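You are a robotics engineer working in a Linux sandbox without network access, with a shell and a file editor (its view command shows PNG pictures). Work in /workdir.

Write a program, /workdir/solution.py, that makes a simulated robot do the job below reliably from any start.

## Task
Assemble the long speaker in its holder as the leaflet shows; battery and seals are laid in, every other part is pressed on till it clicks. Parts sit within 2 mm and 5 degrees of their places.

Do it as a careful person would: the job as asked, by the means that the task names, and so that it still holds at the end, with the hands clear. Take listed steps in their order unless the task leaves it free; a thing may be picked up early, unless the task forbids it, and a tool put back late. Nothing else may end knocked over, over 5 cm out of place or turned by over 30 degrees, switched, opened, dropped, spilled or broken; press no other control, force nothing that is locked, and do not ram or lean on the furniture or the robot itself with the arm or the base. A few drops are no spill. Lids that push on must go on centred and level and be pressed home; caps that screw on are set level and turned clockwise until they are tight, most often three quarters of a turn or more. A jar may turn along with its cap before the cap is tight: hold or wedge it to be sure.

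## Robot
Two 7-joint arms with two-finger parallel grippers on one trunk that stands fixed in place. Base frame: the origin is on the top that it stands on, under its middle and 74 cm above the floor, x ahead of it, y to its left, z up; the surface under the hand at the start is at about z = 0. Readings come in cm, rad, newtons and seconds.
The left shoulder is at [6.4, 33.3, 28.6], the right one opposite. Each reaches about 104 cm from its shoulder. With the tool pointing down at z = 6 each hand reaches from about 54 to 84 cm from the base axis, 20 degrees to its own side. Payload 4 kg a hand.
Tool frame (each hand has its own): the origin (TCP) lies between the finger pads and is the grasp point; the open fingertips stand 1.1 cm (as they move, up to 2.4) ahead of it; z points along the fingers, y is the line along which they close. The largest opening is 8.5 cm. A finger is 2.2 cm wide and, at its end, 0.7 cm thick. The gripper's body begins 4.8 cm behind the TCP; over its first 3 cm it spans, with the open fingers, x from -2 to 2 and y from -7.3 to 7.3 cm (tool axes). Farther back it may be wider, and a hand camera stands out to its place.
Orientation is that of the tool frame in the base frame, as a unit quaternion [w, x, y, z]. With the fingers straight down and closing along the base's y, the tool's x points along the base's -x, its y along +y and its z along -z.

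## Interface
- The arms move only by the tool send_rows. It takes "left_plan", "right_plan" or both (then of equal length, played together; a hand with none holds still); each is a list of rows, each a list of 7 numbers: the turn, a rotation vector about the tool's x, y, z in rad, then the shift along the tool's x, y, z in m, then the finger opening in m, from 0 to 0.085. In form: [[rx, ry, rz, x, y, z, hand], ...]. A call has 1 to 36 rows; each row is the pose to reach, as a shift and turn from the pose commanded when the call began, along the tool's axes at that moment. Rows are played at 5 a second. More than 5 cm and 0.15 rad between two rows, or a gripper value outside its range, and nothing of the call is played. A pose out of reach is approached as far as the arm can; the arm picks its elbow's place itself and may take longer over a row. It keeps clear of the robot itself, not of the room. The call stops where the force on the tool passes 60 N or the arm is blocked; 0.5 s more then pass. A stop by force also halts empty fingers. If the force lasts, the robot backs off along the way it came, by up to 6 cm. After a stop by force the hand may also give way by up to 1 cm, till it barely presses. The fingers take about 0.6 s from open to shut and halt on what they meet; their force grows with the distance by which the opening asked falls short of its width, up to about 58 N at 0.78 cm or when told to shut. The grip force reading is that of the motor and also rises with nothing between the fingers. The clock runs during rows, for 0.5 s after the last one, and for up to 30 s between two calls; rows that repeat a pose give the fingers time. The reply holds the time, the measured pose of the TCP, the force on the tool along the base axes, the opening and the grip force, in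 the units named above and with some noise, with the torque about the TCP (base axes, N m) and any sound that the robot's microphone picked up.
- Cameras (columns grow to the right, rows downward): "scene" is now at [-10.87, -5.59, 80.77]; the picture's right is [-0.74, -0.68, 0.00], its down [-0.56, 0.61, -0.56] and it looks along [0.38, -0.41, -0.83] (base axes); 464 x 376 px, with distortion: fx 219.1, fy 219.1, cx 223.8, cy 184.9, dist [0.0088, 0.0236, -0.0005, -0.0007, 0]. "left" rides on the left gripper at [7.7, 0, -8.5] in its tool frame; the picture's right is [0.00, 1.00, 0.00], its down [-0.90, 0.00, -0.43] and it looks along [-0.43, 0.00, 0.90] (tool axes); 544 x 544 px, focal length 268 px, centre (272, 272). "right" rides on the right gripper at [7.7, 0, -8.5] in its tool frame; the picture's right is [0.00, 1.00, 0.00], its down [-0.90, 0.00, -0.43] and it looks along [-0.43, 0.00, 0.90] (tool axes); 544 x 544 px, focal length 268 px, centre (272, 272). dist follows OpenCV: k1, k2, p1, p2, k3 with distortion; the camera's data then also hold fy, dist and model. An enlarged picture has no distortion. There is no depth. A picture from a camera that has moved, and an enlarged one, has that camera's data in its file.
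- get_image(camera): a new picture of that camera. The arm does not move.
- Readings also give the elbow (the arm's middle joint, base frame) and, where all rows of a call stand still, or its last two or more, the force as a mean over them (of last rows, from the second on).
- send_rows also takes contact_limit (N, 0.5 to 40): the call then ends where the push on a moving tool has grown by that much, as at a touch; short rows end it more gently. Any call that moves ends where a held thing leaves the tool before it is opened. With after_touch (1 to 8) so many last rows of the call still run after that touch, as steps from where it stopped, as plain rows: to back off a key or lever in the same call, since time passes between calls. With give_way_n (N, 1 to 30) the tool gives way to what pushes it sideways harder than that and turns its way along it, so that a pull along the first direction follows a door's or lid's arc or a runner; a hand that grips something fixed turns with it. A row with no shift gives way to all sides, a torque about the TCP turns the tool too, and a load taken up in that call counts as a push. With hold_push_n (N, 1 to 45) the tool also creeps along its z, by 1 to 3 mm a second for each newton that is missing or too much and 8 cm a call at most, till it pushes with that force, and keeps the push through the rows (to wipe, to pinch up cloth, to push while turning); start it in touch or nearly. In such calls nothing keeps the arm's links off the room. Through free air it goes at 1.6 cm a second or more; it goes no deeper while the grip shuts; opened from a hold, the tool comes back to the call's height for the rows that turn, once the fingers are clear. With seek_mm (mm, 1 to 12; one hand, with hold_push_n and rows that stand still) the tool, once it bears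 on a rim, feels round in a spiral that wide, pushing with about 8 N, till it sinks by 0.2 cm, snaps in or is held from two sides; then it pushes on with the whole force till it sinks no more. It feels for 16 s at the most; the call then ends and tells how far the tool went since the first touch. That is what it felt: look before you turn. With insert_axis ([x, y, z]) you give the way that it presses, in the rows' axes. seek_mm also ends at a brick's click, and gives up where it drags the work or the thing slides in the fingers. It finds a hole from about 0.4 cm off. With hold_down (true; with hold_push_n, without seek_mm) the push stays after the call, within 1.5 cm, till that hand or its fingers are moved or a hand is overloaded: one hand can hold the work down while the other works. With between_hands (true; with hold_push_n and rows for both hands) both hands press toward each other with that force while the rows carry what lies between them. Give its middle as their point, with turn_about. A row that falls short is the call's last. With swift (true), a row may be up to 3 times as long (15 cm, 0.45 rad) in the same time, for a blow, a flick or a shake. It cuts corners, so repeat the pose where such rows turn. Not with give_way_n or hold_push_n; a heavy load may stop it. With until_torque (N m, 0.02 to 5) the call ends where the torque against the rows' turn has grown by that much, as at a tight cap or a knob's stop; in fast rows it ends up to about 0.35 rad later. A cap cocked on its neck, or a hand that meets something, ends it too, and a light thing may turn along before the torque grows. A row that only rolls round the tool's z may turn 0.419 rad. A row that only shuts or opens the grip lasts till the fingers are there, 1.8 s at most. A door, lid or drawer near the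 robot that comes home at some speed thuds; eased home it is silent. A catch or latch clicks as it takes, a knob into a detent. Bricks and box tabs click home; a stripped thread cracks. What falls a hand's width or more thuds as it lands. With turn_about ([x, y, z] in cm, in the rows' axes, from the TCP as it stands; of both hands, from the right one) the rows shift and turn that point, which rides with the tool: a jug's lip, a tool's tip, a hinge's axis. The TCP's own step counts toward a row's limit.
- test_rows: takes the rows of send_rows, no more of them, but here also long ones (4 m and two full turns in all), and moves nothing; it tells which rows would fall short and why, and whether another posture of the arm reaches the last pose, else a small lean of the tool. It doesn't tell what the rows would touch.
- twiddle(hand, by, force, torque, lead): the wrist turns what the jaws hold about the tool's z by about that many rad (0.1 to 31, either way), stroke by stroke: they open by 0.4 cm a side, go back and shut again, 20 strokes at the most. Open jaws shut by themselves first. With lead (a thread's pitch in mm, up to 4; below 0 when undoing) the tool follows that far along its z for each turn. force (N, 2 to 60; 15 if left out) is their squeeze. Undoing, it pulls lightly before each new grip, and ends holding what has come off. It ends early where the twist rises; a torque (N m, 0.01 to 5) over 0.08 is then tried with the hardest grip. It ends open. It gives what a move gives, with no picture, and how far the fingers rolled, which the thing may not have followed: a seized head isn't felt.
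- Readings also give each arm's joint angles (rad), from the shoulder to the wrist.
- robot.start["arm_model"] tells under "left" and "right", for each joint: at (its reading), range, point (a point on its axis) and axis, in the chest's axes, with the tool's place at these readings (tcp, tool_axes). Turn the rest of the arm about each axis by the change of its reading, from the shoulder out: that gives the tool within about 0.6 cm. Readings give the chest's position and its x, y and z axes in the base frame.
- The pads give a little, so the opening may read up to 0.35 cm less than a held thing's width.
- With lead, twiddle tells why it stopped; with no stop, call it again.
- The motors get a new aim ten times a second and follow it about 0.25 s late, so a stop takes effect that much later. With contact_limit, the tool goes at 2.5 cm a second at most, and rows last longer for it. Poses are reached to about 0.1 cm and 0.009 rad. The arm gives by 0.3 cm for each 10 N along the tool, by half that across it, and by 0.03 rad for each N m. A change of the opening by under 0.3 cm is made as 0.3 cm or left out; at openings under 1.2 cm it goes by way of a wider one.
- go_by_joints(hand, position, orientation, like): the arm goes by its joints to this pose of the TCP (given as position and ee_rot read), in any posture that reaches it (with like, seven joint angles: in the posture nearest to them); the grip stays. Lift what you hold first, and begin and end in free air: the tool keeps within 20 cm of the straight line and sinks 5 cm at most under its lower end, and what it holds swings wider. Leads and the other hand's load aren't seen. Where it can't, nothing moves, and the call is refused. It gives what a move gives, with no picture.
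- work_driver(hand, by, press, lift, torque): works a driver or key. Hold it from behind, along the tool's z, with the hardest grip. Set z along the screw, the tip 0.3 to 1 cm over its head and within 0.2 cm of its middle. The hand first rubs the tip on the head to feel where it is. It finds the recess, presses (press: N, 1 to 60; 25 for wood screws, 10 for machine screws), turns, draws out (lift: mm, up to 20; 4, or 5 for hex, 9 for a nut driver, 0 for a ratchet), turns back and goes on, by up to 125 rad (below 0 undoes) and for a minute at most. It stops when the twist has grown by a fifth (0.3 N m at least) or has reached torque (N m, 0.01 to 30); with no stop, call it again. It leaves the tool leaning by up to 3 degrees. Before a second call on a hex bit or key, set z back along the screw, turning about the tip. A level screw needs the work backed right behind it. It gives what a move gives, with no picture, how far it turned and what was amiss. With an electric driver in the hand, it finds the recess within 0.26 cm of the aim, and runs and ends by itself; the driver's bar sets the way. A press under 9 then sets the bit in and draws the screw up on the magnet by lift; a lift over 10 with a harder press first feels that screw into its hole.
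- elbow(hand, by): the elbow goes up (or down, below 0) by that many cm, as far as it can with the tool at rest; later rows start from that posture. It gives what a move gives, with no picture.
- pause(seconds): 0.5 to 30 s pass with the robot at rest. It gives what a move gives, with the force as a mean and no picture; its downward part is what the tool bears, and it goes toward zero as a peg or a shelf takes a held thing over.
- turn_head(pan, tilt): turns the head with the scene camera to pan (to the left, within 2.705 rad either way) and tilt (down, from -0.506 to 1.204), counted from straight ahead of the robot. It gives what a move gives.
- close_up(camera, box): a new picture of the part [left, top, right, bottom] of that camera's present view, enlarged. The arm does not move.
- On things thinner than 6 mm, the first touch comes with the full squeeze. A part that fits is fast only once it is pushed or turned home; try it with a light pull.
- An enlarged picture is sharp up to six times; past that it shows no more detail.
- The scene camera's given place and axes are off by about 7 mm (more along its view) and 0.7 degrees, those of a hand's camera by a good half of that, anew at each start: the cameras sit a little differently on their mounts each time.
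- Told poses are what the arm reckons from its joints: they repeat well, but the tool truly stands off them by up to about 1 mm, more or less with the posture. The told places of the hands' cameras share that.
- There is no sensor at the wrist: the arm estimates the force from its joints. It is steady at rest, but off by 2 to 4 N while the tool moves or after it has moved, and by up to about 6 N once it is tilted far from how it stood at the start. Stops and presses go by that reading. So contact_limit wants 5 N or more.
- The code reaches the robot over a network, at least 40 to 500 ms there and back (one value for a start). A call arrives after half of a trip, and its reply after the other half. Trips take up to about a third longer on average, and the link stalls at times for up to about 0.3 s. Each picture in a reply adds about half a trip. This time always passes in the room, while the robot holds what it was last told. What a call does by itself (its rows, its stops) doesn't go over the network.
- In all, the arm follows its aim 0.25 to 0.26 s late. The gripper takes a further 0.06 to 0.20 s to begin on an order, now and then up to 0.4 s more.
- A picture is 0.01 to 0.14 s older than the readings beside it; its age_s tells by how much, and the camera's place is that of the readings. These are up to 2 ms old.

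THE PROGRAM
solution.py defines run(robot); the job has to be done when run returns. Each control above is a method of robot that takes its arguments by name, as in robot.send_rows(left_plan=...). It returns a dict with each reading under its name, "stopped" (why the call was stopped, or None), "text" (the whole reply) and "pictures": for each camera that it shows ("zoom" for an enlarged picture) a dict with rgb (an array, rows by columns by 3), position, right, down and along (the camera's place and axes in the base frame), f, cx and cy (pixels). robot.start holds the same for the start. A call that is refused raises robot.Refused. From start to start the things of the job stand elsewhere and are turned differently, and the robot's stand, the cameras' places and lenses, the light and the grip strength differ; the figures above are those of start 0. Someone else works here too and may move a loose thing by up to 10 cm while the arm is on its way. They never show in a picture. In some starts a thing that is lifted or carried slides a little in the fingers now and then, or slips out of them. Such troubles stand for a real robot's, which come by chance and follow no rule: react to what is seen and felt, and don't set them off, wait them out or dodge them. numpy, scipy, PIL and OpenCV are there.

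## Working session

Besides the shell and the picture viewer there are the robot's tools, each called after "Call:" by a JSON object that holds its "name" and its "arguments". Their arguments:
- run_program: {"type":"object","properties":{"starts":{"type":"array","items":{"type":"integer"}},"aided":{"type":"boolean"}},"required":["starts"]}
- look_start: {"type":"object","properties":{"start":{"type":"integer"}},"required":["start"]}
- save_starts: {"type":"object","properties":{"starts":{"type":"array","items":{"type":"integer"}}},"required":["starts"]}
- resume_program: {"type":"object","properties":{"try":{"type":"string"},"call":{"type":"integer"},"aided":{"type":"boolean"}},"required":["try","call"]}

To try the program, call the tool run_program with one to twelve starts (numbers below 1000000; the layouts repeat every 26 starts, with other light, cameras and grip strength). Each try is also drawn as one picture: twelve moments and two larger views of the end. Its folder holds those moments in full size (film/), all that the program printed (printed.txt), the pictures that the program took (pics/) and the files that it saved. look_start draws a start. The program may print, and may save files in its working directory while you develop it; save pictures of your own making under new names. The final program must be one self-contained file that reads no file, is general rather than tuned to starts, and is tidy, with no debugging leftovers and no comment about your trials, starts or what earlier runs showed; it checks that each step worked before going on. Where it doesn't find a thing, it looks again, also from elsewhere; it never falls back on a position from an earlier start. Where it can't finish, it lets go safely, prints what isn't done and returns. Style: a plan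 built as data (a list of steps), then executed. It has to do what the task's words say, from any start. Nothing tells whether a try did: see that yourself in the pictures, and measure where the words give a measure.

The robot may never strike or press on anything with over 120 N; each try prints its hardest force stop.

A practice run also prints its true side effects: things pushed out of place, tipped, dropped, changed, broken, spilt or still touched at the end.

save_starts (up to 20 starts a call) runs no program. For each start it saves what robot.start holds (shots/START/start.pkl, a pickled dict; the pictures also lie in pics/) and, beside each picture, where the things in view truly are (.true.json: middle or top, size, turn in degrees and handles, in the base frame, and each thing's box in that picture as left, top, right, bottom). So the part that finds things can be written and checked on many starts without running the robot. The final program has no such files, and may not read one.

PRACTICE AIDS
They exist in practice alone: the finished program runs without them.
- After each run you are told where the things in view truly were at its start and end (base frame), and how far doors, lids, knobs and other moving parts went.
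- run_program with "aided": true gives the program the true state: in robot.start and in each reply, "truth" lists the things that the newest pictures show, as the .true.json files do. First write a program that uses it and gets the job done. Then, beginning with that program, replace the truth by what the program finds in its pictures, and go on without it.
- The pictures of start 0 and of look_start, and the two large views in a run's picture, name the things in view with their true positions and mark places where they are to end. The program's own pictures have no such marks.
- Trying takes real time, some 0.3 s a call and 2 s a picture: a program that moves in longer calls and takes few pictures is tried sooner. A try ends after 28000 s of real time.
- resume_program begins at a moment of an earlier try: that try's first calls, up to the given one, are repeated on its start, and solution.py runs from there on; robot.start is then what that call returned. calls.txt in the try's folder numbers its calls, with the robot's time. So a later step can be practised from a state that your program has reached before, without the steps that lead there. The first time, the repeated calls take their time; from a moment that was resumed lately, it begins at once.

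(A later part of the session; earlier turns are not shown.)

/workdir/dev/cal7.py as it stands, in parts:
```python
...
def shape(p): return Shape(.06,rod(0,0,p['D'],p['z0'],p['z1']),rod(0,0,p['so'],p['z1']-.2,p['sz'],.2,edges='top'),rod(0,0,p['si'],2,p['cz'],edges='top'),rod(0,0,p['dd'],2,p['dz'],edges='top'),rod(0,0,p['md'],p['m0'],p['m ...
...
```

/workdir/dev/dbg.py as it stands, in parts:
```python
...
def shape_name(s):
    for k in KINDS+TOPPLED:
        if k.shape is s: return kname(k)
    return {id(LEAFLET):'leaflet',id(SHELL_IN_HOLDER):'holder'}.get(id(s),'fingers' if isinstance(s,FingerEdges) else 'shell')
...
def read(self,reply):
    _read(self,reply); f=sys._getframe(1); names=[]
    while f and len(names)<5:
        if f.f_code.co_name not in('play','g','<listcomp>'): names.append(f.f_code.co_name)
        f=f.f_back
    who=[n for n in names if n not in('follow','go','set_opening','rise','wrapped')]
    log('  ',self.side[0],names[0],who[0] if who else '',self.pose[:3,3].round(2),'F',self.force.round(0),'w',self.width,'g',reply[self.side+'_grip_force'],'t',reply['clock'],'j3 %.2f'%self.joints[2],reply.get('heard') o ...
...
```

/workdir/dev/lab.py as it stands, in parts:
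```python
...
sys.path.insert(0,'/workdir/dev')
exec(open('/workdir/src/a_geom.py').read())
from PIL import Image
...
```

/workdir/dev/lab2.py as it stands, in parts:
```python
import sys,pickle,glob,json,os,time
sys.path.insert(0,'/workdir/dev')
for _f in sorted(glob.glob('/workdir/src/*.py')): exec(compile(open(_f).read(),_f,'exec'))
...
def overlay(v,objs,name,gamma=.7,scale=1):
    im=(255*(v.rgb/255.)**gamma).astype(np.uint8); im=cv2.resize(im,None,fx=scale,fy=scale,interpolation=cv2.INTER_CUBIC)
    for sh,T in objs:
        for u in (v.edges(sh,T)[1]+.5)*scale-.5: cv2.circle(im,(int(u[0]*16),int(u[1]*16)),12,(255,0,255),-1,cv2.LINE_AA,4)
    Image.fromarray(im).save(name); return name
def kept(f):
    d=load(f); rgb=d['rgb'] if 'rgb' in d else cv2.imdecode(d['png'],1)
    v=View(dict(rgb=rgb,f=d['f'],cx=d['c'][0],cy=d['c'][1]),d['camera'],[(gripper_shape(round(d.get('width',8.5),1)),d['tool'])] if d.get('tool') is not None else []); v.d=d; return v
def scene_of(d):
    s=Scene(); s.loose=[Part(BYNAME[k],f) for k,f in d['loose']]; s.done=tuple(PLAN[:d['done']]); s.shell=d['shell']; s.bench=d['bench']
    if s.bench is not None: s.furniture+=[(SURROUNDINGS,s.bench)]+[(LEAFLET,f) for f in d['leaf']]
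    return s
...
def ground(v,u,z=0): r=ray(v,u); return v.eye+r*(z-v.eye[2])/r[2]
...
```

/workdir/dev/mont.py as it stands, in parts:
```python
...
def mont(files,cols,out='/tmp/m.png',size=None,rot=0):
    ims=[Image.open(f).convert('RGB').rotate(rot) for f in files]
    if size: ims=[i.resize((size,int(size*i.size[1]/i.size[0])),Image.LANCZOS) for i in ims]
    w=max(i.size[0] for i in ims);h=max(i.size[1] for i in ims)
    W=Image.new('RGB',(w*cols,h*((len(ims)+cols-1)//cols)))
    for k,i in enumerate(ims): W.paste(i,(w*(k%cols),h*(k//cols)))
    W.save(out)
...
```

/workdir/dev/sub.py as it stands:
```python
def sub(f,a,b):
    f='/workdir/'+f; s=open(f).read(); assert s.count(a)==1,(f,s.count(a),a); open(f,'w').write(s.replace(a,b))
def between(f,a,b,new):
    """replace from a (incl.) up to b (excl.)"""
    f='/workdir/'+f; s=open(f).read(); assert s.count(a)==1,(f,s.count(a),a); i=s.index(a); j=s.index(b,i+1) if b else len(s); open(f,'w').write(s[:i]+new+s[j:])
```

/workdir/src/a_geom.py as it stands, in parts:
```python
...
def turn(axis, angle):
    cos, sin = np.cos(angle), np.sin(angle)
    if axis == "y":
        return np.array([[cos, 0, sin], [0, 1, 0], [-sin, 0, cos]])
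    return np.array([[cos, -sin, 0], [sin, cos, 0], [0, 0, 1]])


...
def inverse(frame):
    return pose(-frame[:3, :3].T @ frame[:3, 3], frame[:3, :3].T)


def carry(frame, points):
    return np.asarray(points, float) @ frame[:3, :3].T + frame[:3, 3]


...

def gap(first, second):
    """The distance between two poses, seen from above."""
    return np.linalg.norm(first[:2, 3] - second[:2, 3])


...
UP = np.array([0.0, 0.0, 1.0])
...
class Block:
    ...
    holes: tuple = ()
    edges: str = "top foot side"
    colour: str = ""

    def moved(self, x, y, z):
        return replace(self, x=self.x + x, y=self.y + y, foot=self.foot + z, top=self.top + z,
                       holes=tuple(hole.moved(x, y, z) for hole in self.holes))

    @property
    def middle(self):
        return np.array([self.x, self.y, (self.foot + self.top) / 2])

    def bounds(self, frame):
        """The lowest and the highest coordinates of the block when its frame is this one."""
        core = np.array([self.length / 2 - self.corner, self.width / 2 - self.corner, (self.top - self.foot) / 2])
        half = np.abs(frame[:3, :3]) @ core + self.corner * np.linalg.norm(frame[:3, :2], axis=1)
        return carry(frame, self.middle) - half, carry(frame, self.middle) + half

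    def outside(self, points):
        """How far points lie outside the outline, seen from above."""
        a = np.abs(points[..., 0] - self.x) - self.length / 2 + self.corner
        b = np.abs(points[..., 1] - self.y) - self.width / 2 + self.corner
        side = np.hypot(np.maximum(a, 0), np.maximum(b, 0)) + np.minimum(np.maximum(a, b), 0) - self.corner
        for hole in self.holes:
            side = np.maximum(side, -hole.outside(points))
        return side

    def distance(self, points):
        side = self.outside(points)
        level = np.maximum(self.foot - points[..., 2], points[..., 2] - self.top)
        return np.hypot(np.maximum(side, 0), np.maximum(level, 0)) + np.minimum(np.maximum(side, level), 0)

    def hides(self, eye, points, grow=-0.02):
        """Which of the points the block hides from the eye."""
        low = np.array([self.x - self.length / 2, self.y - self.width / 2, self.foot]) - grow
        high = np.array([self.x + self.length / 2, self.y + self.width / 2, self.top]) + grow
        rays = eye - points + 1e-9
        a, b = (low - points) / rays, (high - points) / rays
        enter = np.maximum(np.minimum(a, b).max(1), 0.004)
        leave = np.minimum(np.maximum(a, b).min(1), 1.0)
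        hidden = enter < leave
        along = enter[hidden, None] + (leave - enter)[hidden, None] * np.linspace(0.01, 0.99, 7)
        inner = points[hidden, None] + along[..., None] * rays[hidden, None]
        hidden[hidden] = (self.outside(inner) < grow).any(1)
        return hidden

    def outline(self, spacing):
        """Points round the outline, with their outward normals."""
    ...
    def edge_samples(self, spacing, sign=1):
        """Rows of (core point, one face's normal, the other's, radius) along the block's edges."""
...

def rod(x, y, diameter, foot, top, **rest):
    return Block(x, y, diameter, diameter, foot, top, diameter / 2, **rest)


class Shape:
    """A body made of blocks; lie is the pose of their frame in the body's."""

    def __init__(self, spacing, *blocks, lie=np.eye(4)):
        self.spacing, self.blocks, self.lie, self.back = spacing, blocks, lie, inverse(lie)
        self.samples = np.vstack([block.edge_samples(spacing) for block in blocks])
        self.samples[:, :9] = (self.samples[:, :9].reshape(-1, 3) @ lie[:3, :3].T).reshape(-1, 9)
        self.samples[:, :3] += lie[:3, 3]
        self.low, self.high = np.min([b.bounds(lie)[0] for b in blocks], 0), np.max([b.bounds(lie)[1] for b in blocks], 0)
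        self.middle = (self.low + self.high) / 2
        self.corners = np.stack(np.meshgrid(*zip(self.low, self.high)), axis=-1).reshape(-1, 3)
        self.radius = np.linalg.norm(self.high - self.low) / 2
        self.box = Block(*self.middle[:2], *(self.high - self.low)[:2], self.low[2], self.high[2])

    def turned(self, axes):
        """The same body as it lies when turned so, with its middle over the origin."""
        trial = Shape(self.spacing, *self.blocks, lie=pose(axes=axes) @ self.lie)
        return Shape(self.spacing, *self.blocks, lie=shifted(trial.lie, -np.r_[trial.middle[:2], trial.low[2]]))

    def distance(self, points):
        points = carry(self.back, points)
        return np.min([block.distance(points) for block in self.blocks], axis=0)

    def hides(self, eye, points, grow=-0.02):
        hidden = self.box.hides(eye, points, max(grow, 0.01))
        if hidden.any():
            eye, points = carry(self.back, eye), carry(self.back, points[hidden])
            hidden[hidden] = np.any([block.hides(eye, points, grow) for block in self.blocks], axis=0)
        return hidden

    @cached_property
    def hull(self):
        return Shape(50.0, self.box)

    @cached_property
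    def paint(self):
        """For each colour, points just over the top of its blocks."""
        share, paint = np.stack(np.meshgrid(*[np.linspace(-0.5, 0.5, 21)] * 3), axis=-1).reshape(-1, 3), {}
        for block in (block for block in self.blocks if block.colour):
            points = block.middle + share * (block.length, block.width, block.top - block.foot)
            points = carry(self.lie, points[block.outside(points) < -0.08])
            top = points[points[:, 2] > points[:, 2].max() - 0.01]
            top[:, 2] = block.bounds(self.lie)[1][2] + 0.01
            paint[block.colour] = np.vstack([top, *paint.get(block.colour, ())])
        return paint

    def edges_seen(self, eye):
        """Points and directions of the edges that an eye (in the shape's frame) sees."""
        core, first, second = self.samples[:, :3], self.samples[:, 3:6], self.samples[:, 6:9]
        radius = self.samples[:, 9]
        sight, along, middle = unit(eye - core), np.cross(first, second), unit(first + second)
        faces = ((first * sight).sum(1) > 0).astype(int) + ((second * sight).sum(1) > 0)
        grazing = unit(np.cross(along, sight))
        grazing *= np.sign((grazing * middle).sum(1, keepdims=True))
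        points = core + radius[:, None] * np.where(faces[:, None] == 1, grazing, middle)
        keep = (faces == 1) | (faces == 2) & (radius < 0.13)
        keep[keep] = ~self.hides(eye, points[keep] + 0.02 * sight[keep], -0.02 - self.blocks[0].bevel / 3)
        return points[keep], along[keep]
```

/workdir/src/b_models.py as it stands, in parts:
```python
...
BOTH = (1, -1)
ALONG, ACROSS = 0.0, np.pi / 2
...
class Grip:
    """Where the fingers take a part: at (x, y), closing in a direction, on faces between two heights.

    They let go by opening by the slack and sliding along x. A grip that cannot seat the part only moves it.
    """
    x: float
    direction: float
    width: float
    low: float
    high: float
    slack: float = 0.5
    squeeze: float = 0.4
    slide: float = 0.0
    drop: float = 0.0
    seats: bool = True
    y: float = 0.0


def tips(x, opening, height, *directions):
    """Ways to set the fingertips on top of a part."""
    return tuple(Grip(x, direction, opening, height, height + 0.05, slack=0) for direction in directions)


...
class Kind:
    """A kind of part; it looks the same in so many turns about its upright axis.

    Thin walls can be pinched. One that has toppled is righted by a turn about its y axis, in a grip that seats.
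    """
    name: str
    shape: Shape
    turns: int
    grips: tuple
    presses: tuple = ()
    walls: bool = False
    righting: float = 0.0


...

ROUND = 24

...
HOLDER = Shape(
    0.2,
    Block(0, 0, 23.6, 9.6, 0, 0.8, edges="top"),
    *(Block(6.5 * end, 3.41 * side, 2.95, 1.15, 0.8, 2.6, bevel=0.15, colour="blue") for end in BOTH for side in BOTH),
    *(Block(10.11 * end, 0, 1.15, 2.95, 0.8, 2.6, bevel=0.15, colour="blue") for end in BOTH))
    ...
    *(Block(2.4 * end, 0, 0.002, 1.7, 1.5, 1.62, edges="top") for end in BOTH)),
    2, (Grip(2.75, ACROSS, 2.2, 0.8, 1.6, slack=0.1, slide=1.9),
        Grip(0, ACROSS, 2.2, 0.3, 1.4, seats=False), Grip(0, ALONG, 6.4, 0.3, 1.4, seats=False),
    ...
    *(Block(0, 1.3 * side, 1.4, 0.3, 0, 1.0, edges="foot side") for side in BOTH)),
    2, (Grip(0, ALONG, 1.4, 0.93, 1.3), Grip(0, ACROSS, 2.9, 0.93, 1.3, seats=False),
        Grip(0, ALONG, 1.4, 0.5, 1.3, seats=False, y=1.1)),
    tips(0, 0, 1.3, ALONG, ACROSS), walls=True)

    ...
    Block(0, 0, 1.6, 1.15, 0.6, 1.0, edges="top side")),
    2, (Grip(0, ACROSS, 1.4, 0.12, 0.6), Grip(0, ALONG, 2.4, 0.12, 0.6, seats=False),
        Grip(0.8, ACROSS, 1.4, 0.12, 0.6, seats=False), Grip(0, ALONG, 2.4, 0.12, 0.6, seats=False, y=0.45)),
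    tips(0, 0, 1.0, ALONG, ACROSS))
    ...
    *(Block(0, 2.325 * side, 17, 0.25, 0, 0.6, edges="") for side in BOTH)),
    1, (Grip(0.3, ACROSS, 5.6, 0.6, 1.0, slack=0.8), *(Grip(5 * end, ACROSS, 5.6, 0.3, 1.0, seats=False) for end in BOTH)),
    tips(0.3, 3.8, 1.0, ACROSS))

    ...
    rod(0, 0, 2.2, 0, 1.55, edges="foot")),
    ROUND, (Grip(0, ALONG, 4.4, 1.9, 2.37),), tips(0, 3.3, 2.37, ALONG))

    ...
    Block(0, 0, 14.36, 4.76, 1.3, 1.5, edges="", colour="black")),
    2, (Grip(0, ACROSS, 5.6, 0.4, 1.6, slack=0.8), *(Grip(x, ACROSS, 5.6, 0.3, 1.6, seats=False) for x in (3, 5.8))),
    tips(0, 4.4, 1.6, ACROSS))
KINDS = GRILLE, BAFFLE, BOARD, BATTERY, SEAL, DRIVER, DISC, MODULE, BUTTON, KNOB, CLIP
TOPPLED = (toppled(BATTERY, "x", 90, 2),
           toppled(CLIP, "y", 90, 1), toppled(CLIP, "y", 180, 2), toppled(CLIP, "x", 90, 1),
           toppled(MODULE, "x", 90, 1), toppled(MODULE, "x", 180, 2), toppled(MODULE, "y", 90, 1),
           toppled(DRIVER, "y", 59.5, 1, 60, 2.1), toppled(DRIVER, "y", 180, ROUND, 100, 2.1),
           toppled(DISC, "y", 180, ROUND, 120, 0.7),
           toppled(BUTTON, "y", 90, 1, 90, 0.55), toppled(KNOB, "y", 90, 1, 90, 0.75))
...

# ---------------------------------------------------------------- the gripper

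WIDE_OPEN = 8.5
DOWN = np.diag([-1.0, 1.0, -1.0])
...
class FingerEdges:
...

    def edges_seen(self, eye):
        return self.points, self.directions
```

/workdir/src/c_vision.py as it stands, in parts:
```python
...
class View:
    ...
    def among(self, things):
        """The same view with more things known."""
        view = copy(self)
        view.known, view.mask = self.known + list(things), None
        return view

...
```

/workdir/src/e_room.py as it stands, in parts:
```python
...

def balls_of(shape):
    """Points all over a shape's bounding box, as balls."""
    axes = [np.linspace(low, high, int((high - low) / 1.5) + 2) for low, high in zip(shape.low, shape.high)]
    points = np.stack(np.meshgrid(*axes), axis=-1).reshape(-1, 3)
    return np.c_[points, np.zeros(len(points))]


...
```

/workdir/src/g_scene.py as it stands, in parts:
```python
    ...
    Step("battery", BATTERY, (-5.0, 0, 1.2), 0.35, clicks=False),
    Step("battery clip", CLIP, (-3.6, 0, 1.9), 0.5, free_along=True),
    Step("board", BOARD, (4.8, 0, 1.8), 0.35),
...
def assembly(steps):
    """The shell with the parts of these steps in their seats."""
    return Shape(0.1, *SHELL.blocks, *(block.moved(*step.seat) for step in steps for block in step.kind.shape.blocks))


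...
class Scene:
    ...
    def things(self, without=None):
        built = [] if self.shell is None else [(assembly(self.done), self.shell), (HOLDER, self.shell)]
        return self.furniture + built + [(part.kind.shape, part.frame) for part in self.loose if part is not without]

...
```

View /tmp/m.png

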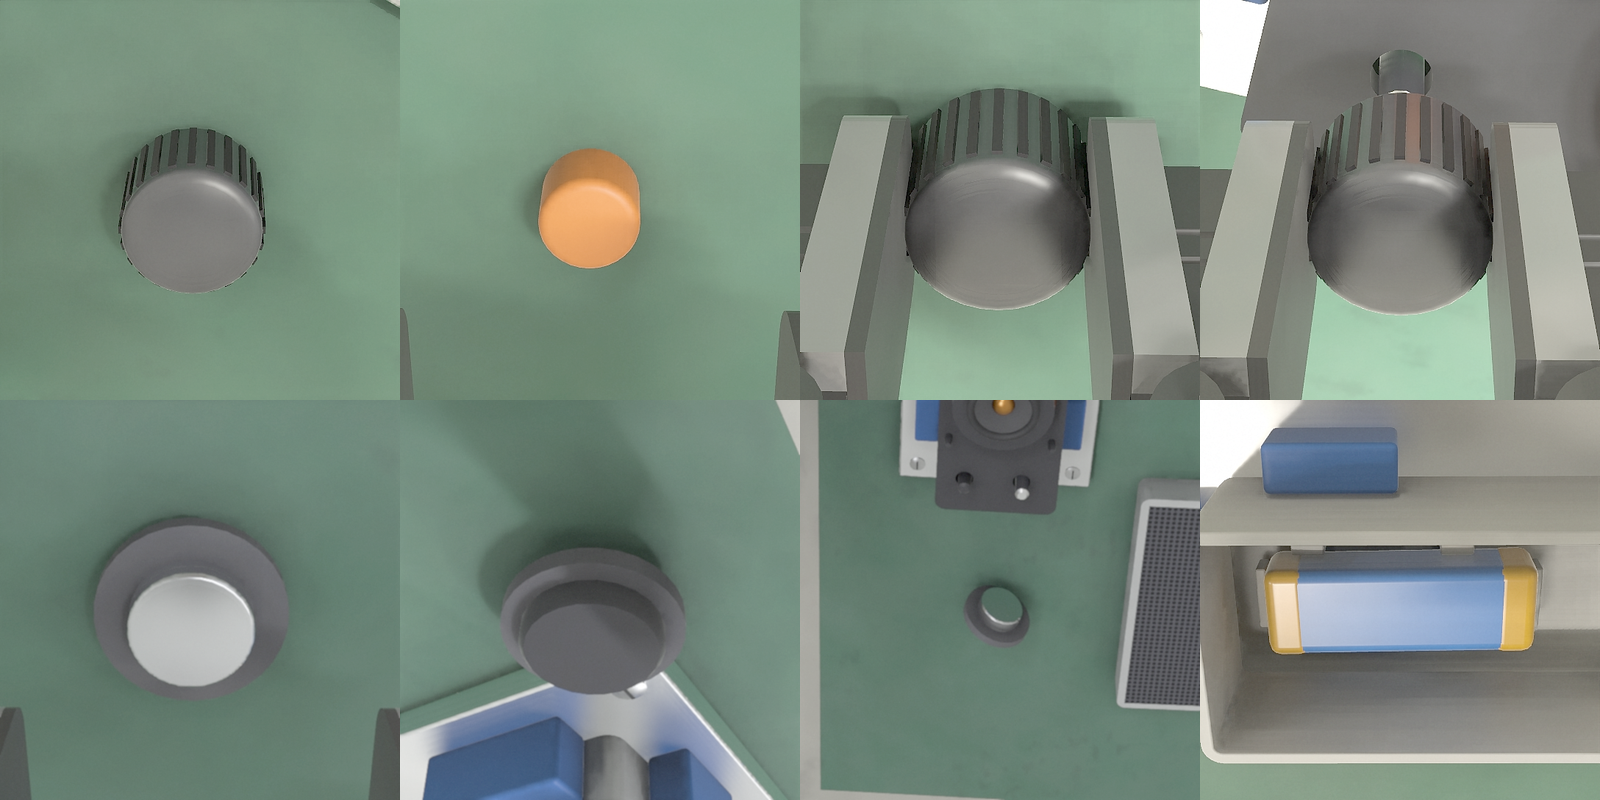

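```bash
cd /workdir && cp -r src src_v1
for r in 035_start27 035_start28 036_start28 037_start29 037_start32 041_start29 042_start29 043_start32 044_start35 044_start36 044_start37 044_start38; do echo "== $r"; grep "TROUBLE\|ROUND\|IDENT" runs/$r/log.txt | awk '/TROUBLE/{t=1} t' | grep -v "IDENT.*match 0.[0-4]" | cut -c1-90 | grep -v TROUBLE | head -14; done 2>&1 | head -90
```

```text
== 035_start27
[120] ROUND 075_round left [ 26. -17.  20.]
[132] ROUND 080_round right [ 16. -58.  38.]
[139] ROUND 092_round right [ 33. -33.  38.]
[146] ROUND 104_round right [ 40. -75.  20.]
[152] ROUND 108_round right [ 19. -68.  38.]
[160] ROUND 119_round right [ 41. -22.  38.]
[169] ROUND 130_round right [ 33. -33.  38.]
[178] ROUND 143_round right [ 19. -67.  38.]
[186] ROUND 154_round right [ 41. -22.  38.]
[194] ROUND 165_round right [ 40. -75.  20.]
[201] ROUND 170_round right [  8. -60.  38.]
[210] ROUND 180_round right [ 23. -12.  38.]
[219] ROUND 192_round right [ 32. -25.  38.]
[227] ROUND 204_round right [ 16. -58.  38.]
== 035_start28
[107] ROUND 080_round left [ 26. -17.  20.]
[120] ROUND 087_round right [ 32. -41.  38.]
[128] ROUND 098_round right [ 20. -67.  38.]
[136] ROUND 109_round right [ 29. -62.  38.]
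[145] ROUND 121_round right [ 28. -18.  38.]
[156] ROUND 136_round right [  8. -60.  38.]
== 036_start28
grep: runs/036_start28/log.txt: No such file or directory
== 037_start29
[124] ROUND 037_round right [ 32. -25.  38.]
[132] ROUND 042_round right [ 16. -58.  38.]
[140] ROUND 044_round right [ 32. -25.  38.]
[148] ROUND 047_round right [ 40. -75.  20.]
[154] ROUND 048_round right [ 19. -67.  38.]
[165] ROUND 053_round right [16. -8. 38.]
== 037_start32
[76] ROUND 031_round right [ 23. -12.  38.]
[89] ROUND 033_round right [ 23. -12.  38.]
[96] ROUND 034_round right [ 28. -48.  38.]
[104] ROUND 035_round right [19.  1. 38.]
[113] ROUND 036_round right [ -0. -59.  38.]
[122] ROUND 037_round right [ 23. -12.  38.]
[129] ROUND 038_round right [ 48. -46.  24.]
== 041_start29
[124] ROUND 001_round right [ 33. -33.  38.]
[125] IDENT 003_identify_clip match 0.75 at [ 25.53 -49.5    1.41] 0 tilt 1
[140] ROUND 007_round right [ 23. -54.  38.]
[141] IDENT 008_identify_clip match 0.55 at [ 32.99 -43.98   1.07] -180 tilt 13
[146] IDENT 013_identify_clip match 0.60 at [ 32.96 -41.03   1.15] 0 tilt 9
[162] ROUND 016_round right [ 32. -41.  38.]
[182] ROUND 019_round right [ 32. -41.  38.]
[183] IDENT 020_identify_clip2 match 0.56 at [ 32.65 -35.85   0.68] 90 tilt 6
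[184] IDENT 021_identify_clip1 match 0.53 at [ 18.07 -26.03  -0.01] 46 tilt 0
[185] IDENT 022_identify_clip2 match 0.52 at [ 25.25 -30.3    0.11] 90 tilt 16
[186] IDENT 023_identify_clip3 match 0.56 at [ 26.52 -50.16   1.19] 88 tilt 4
[187] IDENT 024_identify_clip2 match 0.52 at [ 32.68 -49.17   0.8 ] 90 tilt 6
[188] IDENT 025_identify_clip match 0.60 at [ 25.46 -38.08   1.35] 1 tilt 4
[199] IDENT 027_identify_clip3 match 0.53 at [ 27.22 -35.97   1.55] -180 tilt 3
== 042_start29
[124] ROUND 001_round right [ 33. -33.  38.]
[140] IDENT 008_identify_clip1 match 0.53 at [ 18.22 -25.85   0.03] 46 tilt 0
[163] ROUND 010_round left [ 26. -17.  20.]
[164] IDENT 011_identify_clip match 0.70 at [ 13.42 -24.24   0.  ] 0 tilt 0
[168] IDENT 013_identify_clip match 0.71 at [ 13.39 -24.3    0.04] 0 tilt 0
[198] ROUND 016_round left [ 26. -17.  20.]
== 043_start32
[78] ROUND 003_round right [ 23. -12.  38.]
[79] IDENT 004_identify_clip match 0.62 at [19.89 -9.6   0.81] 109 tilt 7
[87] IDENT 010_identify_clip1 match 0.59 at [19.67 -9.7   1.09] -72 tilt 1
[102] ROUND 012_round right [ 23. -12.  38.]
[118] ROUND 014_round right [ 23. -12.  38.]
[142] ROUND 018_round left [19. -2. 38.]
[156] ROUND 020_round left [19. -1. 38.]
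[170] ROUND 022_round left [19. -2. 38.]
[184] ROUND 024_round left [19. -1. 38.]
[198] ROUND 026_round left [19. -1. 38.]
[212] ROUND 028_round left [19. -2. 38.]
== 044_start35
[76] ROUND 030_round right [ 28. -48.  38.]
[83] ROUND 031_round right [ 28. -48.  38.]
== 044_start36
[121] ROUND 033_round right [ 33. -33.  38.]
[122] IDENT 034_identify_clip match 0.67 at [ 28.8  -23.97   0.01] 1 tilt 0
[137] ROUND 037_round right [ 33. -33.  38.]
[138] IDENT 038_identify_clip3 match 0.50 at [ 29.32 -38.01   1.24] 90 tilt 10
[139] IDENT 039_identify_clip match 0.58 at [ 22.62 -17.37   0.03] 3 tilt 0
[148] IDENT 045_identify_clip match 0.78 at [ 22.64 -17.21   0.01] 3 tilt 0
[197] ROUND 052_round right [ 23. -54.  38.]
[316] IDENT 068_identify_seal match 0.82 at [ 53.2  -68.81  -0.02] 0 tilt 0
[331] ROUND 070_round right [ 37. -54.  38.]
[332] IDENT 071_identify_seal match 0.73 at [ 48.13 -59.8    0.02] 0 tilt 0
[475] ROUND 092_round right [ 16. -58.  38.]
[476] IDENT 093_identify_driver match 0.74 at [ 15.87 -54.88  -0.08] 0 tilt 0
[481] IDENT 095_identify_driver match 0.71 at [ 15.87 -54.82  -0.09] 0 tilt 0
```

```bash
cd /workdir && cat > /tmp/e.py <<'E'
import sys; sys.path.insert(0,'/workdir/dev')
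from sub import *
# ---- geometry
between('src/a_geom.py','    def turned(self, axes):','    def distance(self, points):\n        points = carry(self.back','')
sub('src/a_geom.py','''    """A body made of blocks; lie is the pose of their frame in the body's."""

    def __init__(self, spacing, *blocks, lie=np.eye(4)):
        self.spacing, self.blocks, self.lie, self.back = spacing, blocks, lie, inverse(lie)
        self.samples = np.vstack([block.edge_samples(spacing) for block in blocks])
        self.samples[:, :9] = (self.samples[:, :9].reshape(-1, 3) @ lie[:3, :3].T).reshape(-1, 9)
        self.samples[:, :3] += lie[:3, 3]
        self.low, self.high = np.min([b.bounds(lie)[0] for b in blocks], 0), np.max([b.bounds(lie)[1] for b in blocks], 0)
''','''    """A body made of blocks, with its edges sampled at a spacing."""

    def __init__(self, spacing, *blocks):
        self.spacing, self.blocks = spacing, blocks
        self.samples = np.vstack([block.edge_samples(spacing) for block in blocks])
        self.low, self.high = np.min([block.low for block in blocks], 0), np.max([block.high for block in blocks], 0)
''')
sub('src/a_geom.py','''        points = carry(self.back, points)
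        return np.min''','''        return np.min''')
sub('src/a_geom.py','''            eye, points = carry(self.back, eye), carry(self.back, points[hidden])
            hidden[hidden] = np.any([block.hides(eye, points, grow) for block in self.blocks], axis=0)''','''            hidden[hidden] = np.any([block.hides(eye, points[hidden], grow) for block in self.blocks], axis=0)''')
between('src/a_geom.py','    @property\n    def middle(self):','    def outside(self, points):','''    @property
    def low(self):
        return np.array([self.x - self.length / 2, self.y - self.width / 2, self.foot])

    @property
    def high(self):
        return np.array([self.x + self.length / 2, self.y + self.width / 2, self.top])

''')
sub('src/a_geom.py','''        low = np.array([self.x - self.length / 2, self.y - self.width / 2, self.foot]) - grow
        high = np.array([self.x + self.length / 2, self.y + self.width / 2, self.top]) + grow
        rays = eye - points + 1e-9
        a, b = (low - points) / rays, (high - points) / rays
''','''        rays = eye - points + 1e-9
        a, b = (self.low - grow - points) / rays, (self.high + grow - points) / rays
''')
between('src/a_geom.py','    @cached_property\n    def paint(self):','    def edges_seen(self, eye):','''    @cached_property
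    def sketch(self):
        """The shape with every edge that a picture might show, clear or not."""
        return Shape(self.spacing, *(replace(block, edges="top foot side") for block in self.blocks))

    @cached_property
    def skin(self):
        """Points all over the shape's surface."""
        spacing, skin = max(self.radius / 30, 0.14), []
        for block in self.blocks:
            heights = np.linspace(block.foot, block.top, int((block.top - block.foot) / spacing) + 2)
            skin += [outline.outline(spacing)[0] + height * UP for outline in (block, *block.holes) for height in heights]
            faces = grid(block.low, block.high, (2 * spacing, 2 * spacing, 99))
            skin.append(faces[block.outside(faces) <= 0])
        return np.vstack(skin)

    @cached_property
    def paint(self):
        """For each colour, points just over the top of its blocks."""
        paint = {}
        for block in (block for block in self.blocks if block.colour):
            points = grid(np.r_[block.low[:2], block.top], block.high, block.width / 20) + 0.01 * UP
            paint[block.colour] = np.vstack([points[block.outside(points) < -0.08], *paint.get(block.colour, ())])
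        return paint

''')
sub('src/a_geom.py','''def rod(x, y, diameter''','''def grid(low, high, spacing):
    """Points that fill a box up to its sides, no farther apart than the spacing."""
    counts = np.ceil((high - low) / spacing).astype(int) + 1
    return np.stack(np.meshgrid(*map(np.linspace, low, high, counts)), axis=-1).reshape(-1, 3)


def rod(x, y, diameter''')
sub('src/a_geom.py','''        self.corners = np.stack(np.meshgrid(*zip(self.low, self.high)), axis=-1).reshape(-1, 3)''','''        self.corners = grid(self.low, self.high, 999)''')
sub('src/a_geom.py','''def gap(first, second):''','''def tilt_of(frame):
    return np.arccos(np.clip(frame[2, 2], -1, 1))


def facing(direction):
    """Axes whose z points in the direction, and whose y is level."""
    return turn("z", np.arctan2(direction[1], direction[0])) @ turn("y", np.arctan2(np.hypot(*direction[:2]), direction[2]))


def gap(first, second):''')
sub('src/e_room.py','''    axes = [np.linspace(low, high, int((high - low) / 1.5) + 2) for low, high in zip(shape.low, shape.high)]
    points = np.stack(np.meshgrid(*axes), axis=-1).reshape(-1, 3)
    return np.c_[points, np.zeros(len(points))]''','''    return as_balls(grid(shape.low, shape.high, 1.5))''')
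sub('src/e_room.py','''def balls_of(shape):''','''def as_balls(points, radius=0.0):
    return np.c_[points, np.full(len(points), radius)]


def balls_of(shape):''')
# ---- models
between('src/b_models.py','    """A kind of part; it looks the same','ROUND = 24','''    """A kind of part; it looks the same in so many turns about its upright axis."""
    name: str
    shape: Shape
    turns: int
    grips: tuple
    presses: tuple


''')
between('src/b_models.py','TOPPLED = (','\n\n# ---------------------------------------------------------------- the gripper','')
sub('src/b_models.py','''    2, (Grip(0, ALONG, 1.4, 0.93, 1.3), Grip(0, ACROSS, 2.9, 0.93, 1.3, seats=False),
        Grip(0, ALONG, 1.4, 0.5, 1.3, seats=False, y=1.1)),
    tips(0, 0, 1.3, ALONG, ACROSS), walls=True)''','''    2, (Grip(0, ALONG, 1.4, 0.62, 1.3, drop=0.3), Grip(0, ACROSS, 2.9, 0.5, 1.3, seats=False, cost=1)),
    tips(0, 0, 1.3, ALONG, ACROSS))''')
sub('src/b_models.py','''    y: float = 0.0
''','''    y: float = 0.0
    cost: float = 0.0
''')
sub('src/b_models.py','slack=0.1, slide=1.9','slack=0.1, slide=2.3')
sub('src/b_models.py','''    2, (Grip(0, ACROSS, 1.4, 0.12, 0.6), Grip(0, ALONG, 2.4, 0.12, 0.6, seats=False),
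        Grip(0.8, ACROSS, 1.4, 0.12, 0.6, seats=False), Grip(0, ALONG, 2.4, 0.12, 0.6, seats=False, y=0.45)),''','''    2, (Grip(0, ACROSS, 1.4, 0.03, 0.6), Grip(0, ALONG, 2.4, 0.03, 0.6, seats=False)),''')
sub('src/b_models.py','''(Grip(0.3, ACROSS, 5.6, 0.6, 1.0, slack=0.8), *(Grip(5 * end, ACROSS, 5.6, 0.3, 1.0, seats=False) for end in BOTH)),''','''(Grip(0.3, ACROSS, 5.6, 0.45, 1.0, slack=0.8),
        *(Grip(5 * end, ACROSS, 5.6, 0.3, 1.0, seats=False, cost=3) for end in BOTH)),''')
sub('src/b_models.py','Grip(0, ALONG, 4.4, 1.9, 2.37)','Grip(0, ALONG, 4.4, 1.75, 2.37)')
sub('src/b_models.py','''slack=0.8), *(Grip(x, ACROSS, 5.6, 0.3, 1.6, seats=False) for x in (3, 5.8))),''','''slack=0.8),
        *(Grip(x, ACROSS, 5.6, 0.3, 1.6, seats=False, cost=3) for x in (3, 5.8))),''')
sub('src/g_scene.py','CLIP, (-3.6, 0, 1.9), 0.5,','CLIP, (-3.6, 0, 1.9), 0.3,')
E
python /tmp/e.py; grep -n "drop" src/*.py; cat > dev/t23.py <<'E'
exec(open('/workdir/dev/lab2.py').read())
v=kept('/workdir/runs/044_start38/035_identify_clip.pkl'); s=scene_of(v.d['state'])
overlay(v,[(HOLDER.sketch,s.shell),(assembly(s.done).sketch,s.shell)],'/tmp/k0.png',scale=2)
v=kept('/workdir/runs/044_start37/036_identify_clip3.pkl'); s=scene_of(v.d['state'])
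v=v.among(s.things())
overlay(v,[],'/tmp/k1.png',scale=2)
os.system('python dev/mont.py 2 800 0 /tmp/k0.png /tmp/k1.png')
v=kept('/workdir/runs/044_start38/035_identify_clip.pkl'); s=scene_of(v.d['state'])
for u in ((191*544/400,220*544/400),(20*544/400,163*544/400)): print(carry(inverse(s.shell),ground(v,u,.8)))
E
sed -i 's/KINDS+TOPPLED/KINDS/g; s/+(str(lies_of(k).index(k)) if k.righting else .*//' dev/lab2.py dev/dbg.py; sed -i 's/Part(BYNAME\[k\],f) for k,f in d\[.loose.\]/Part(BYNAME[k],f) for k,f in d["loose"] if k in BYNAME/' dev/lab2.py dev/dbg.py; python dev/t23.py
```

```text
src/b_models.py:23:    drop: float = 0.0
src/b_models.py:84:    2, (Grip(0, ALONG, 1.4, 0.62, 1.3, drop=0.3), Grip(0, ACROSS, 2.9, 0.5, 1.3, seats=False, cost=1)),
src/b_models.py:124:    ROUND, (Grip(1.88, ALONG, 0.65, -0.06, 0.4, slack=0.7, squeeze=0.65, drop=0.42),), tips(0, 3.4, 0.4, ALONG))
src/g_scene.py:138:        frames = twins(step.kind, self.shell @ pose(step.seat + hold.grip.drop * UP))[:1 if hold.grip.slide else None]
src/h_job.py:361:        """Sweeps the shut fingertips round just over the collar, so that a ring that has caught on it drops."""
[11.205  4.327  0.8  ]
[11.186 -3.552  0.8  ]
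```

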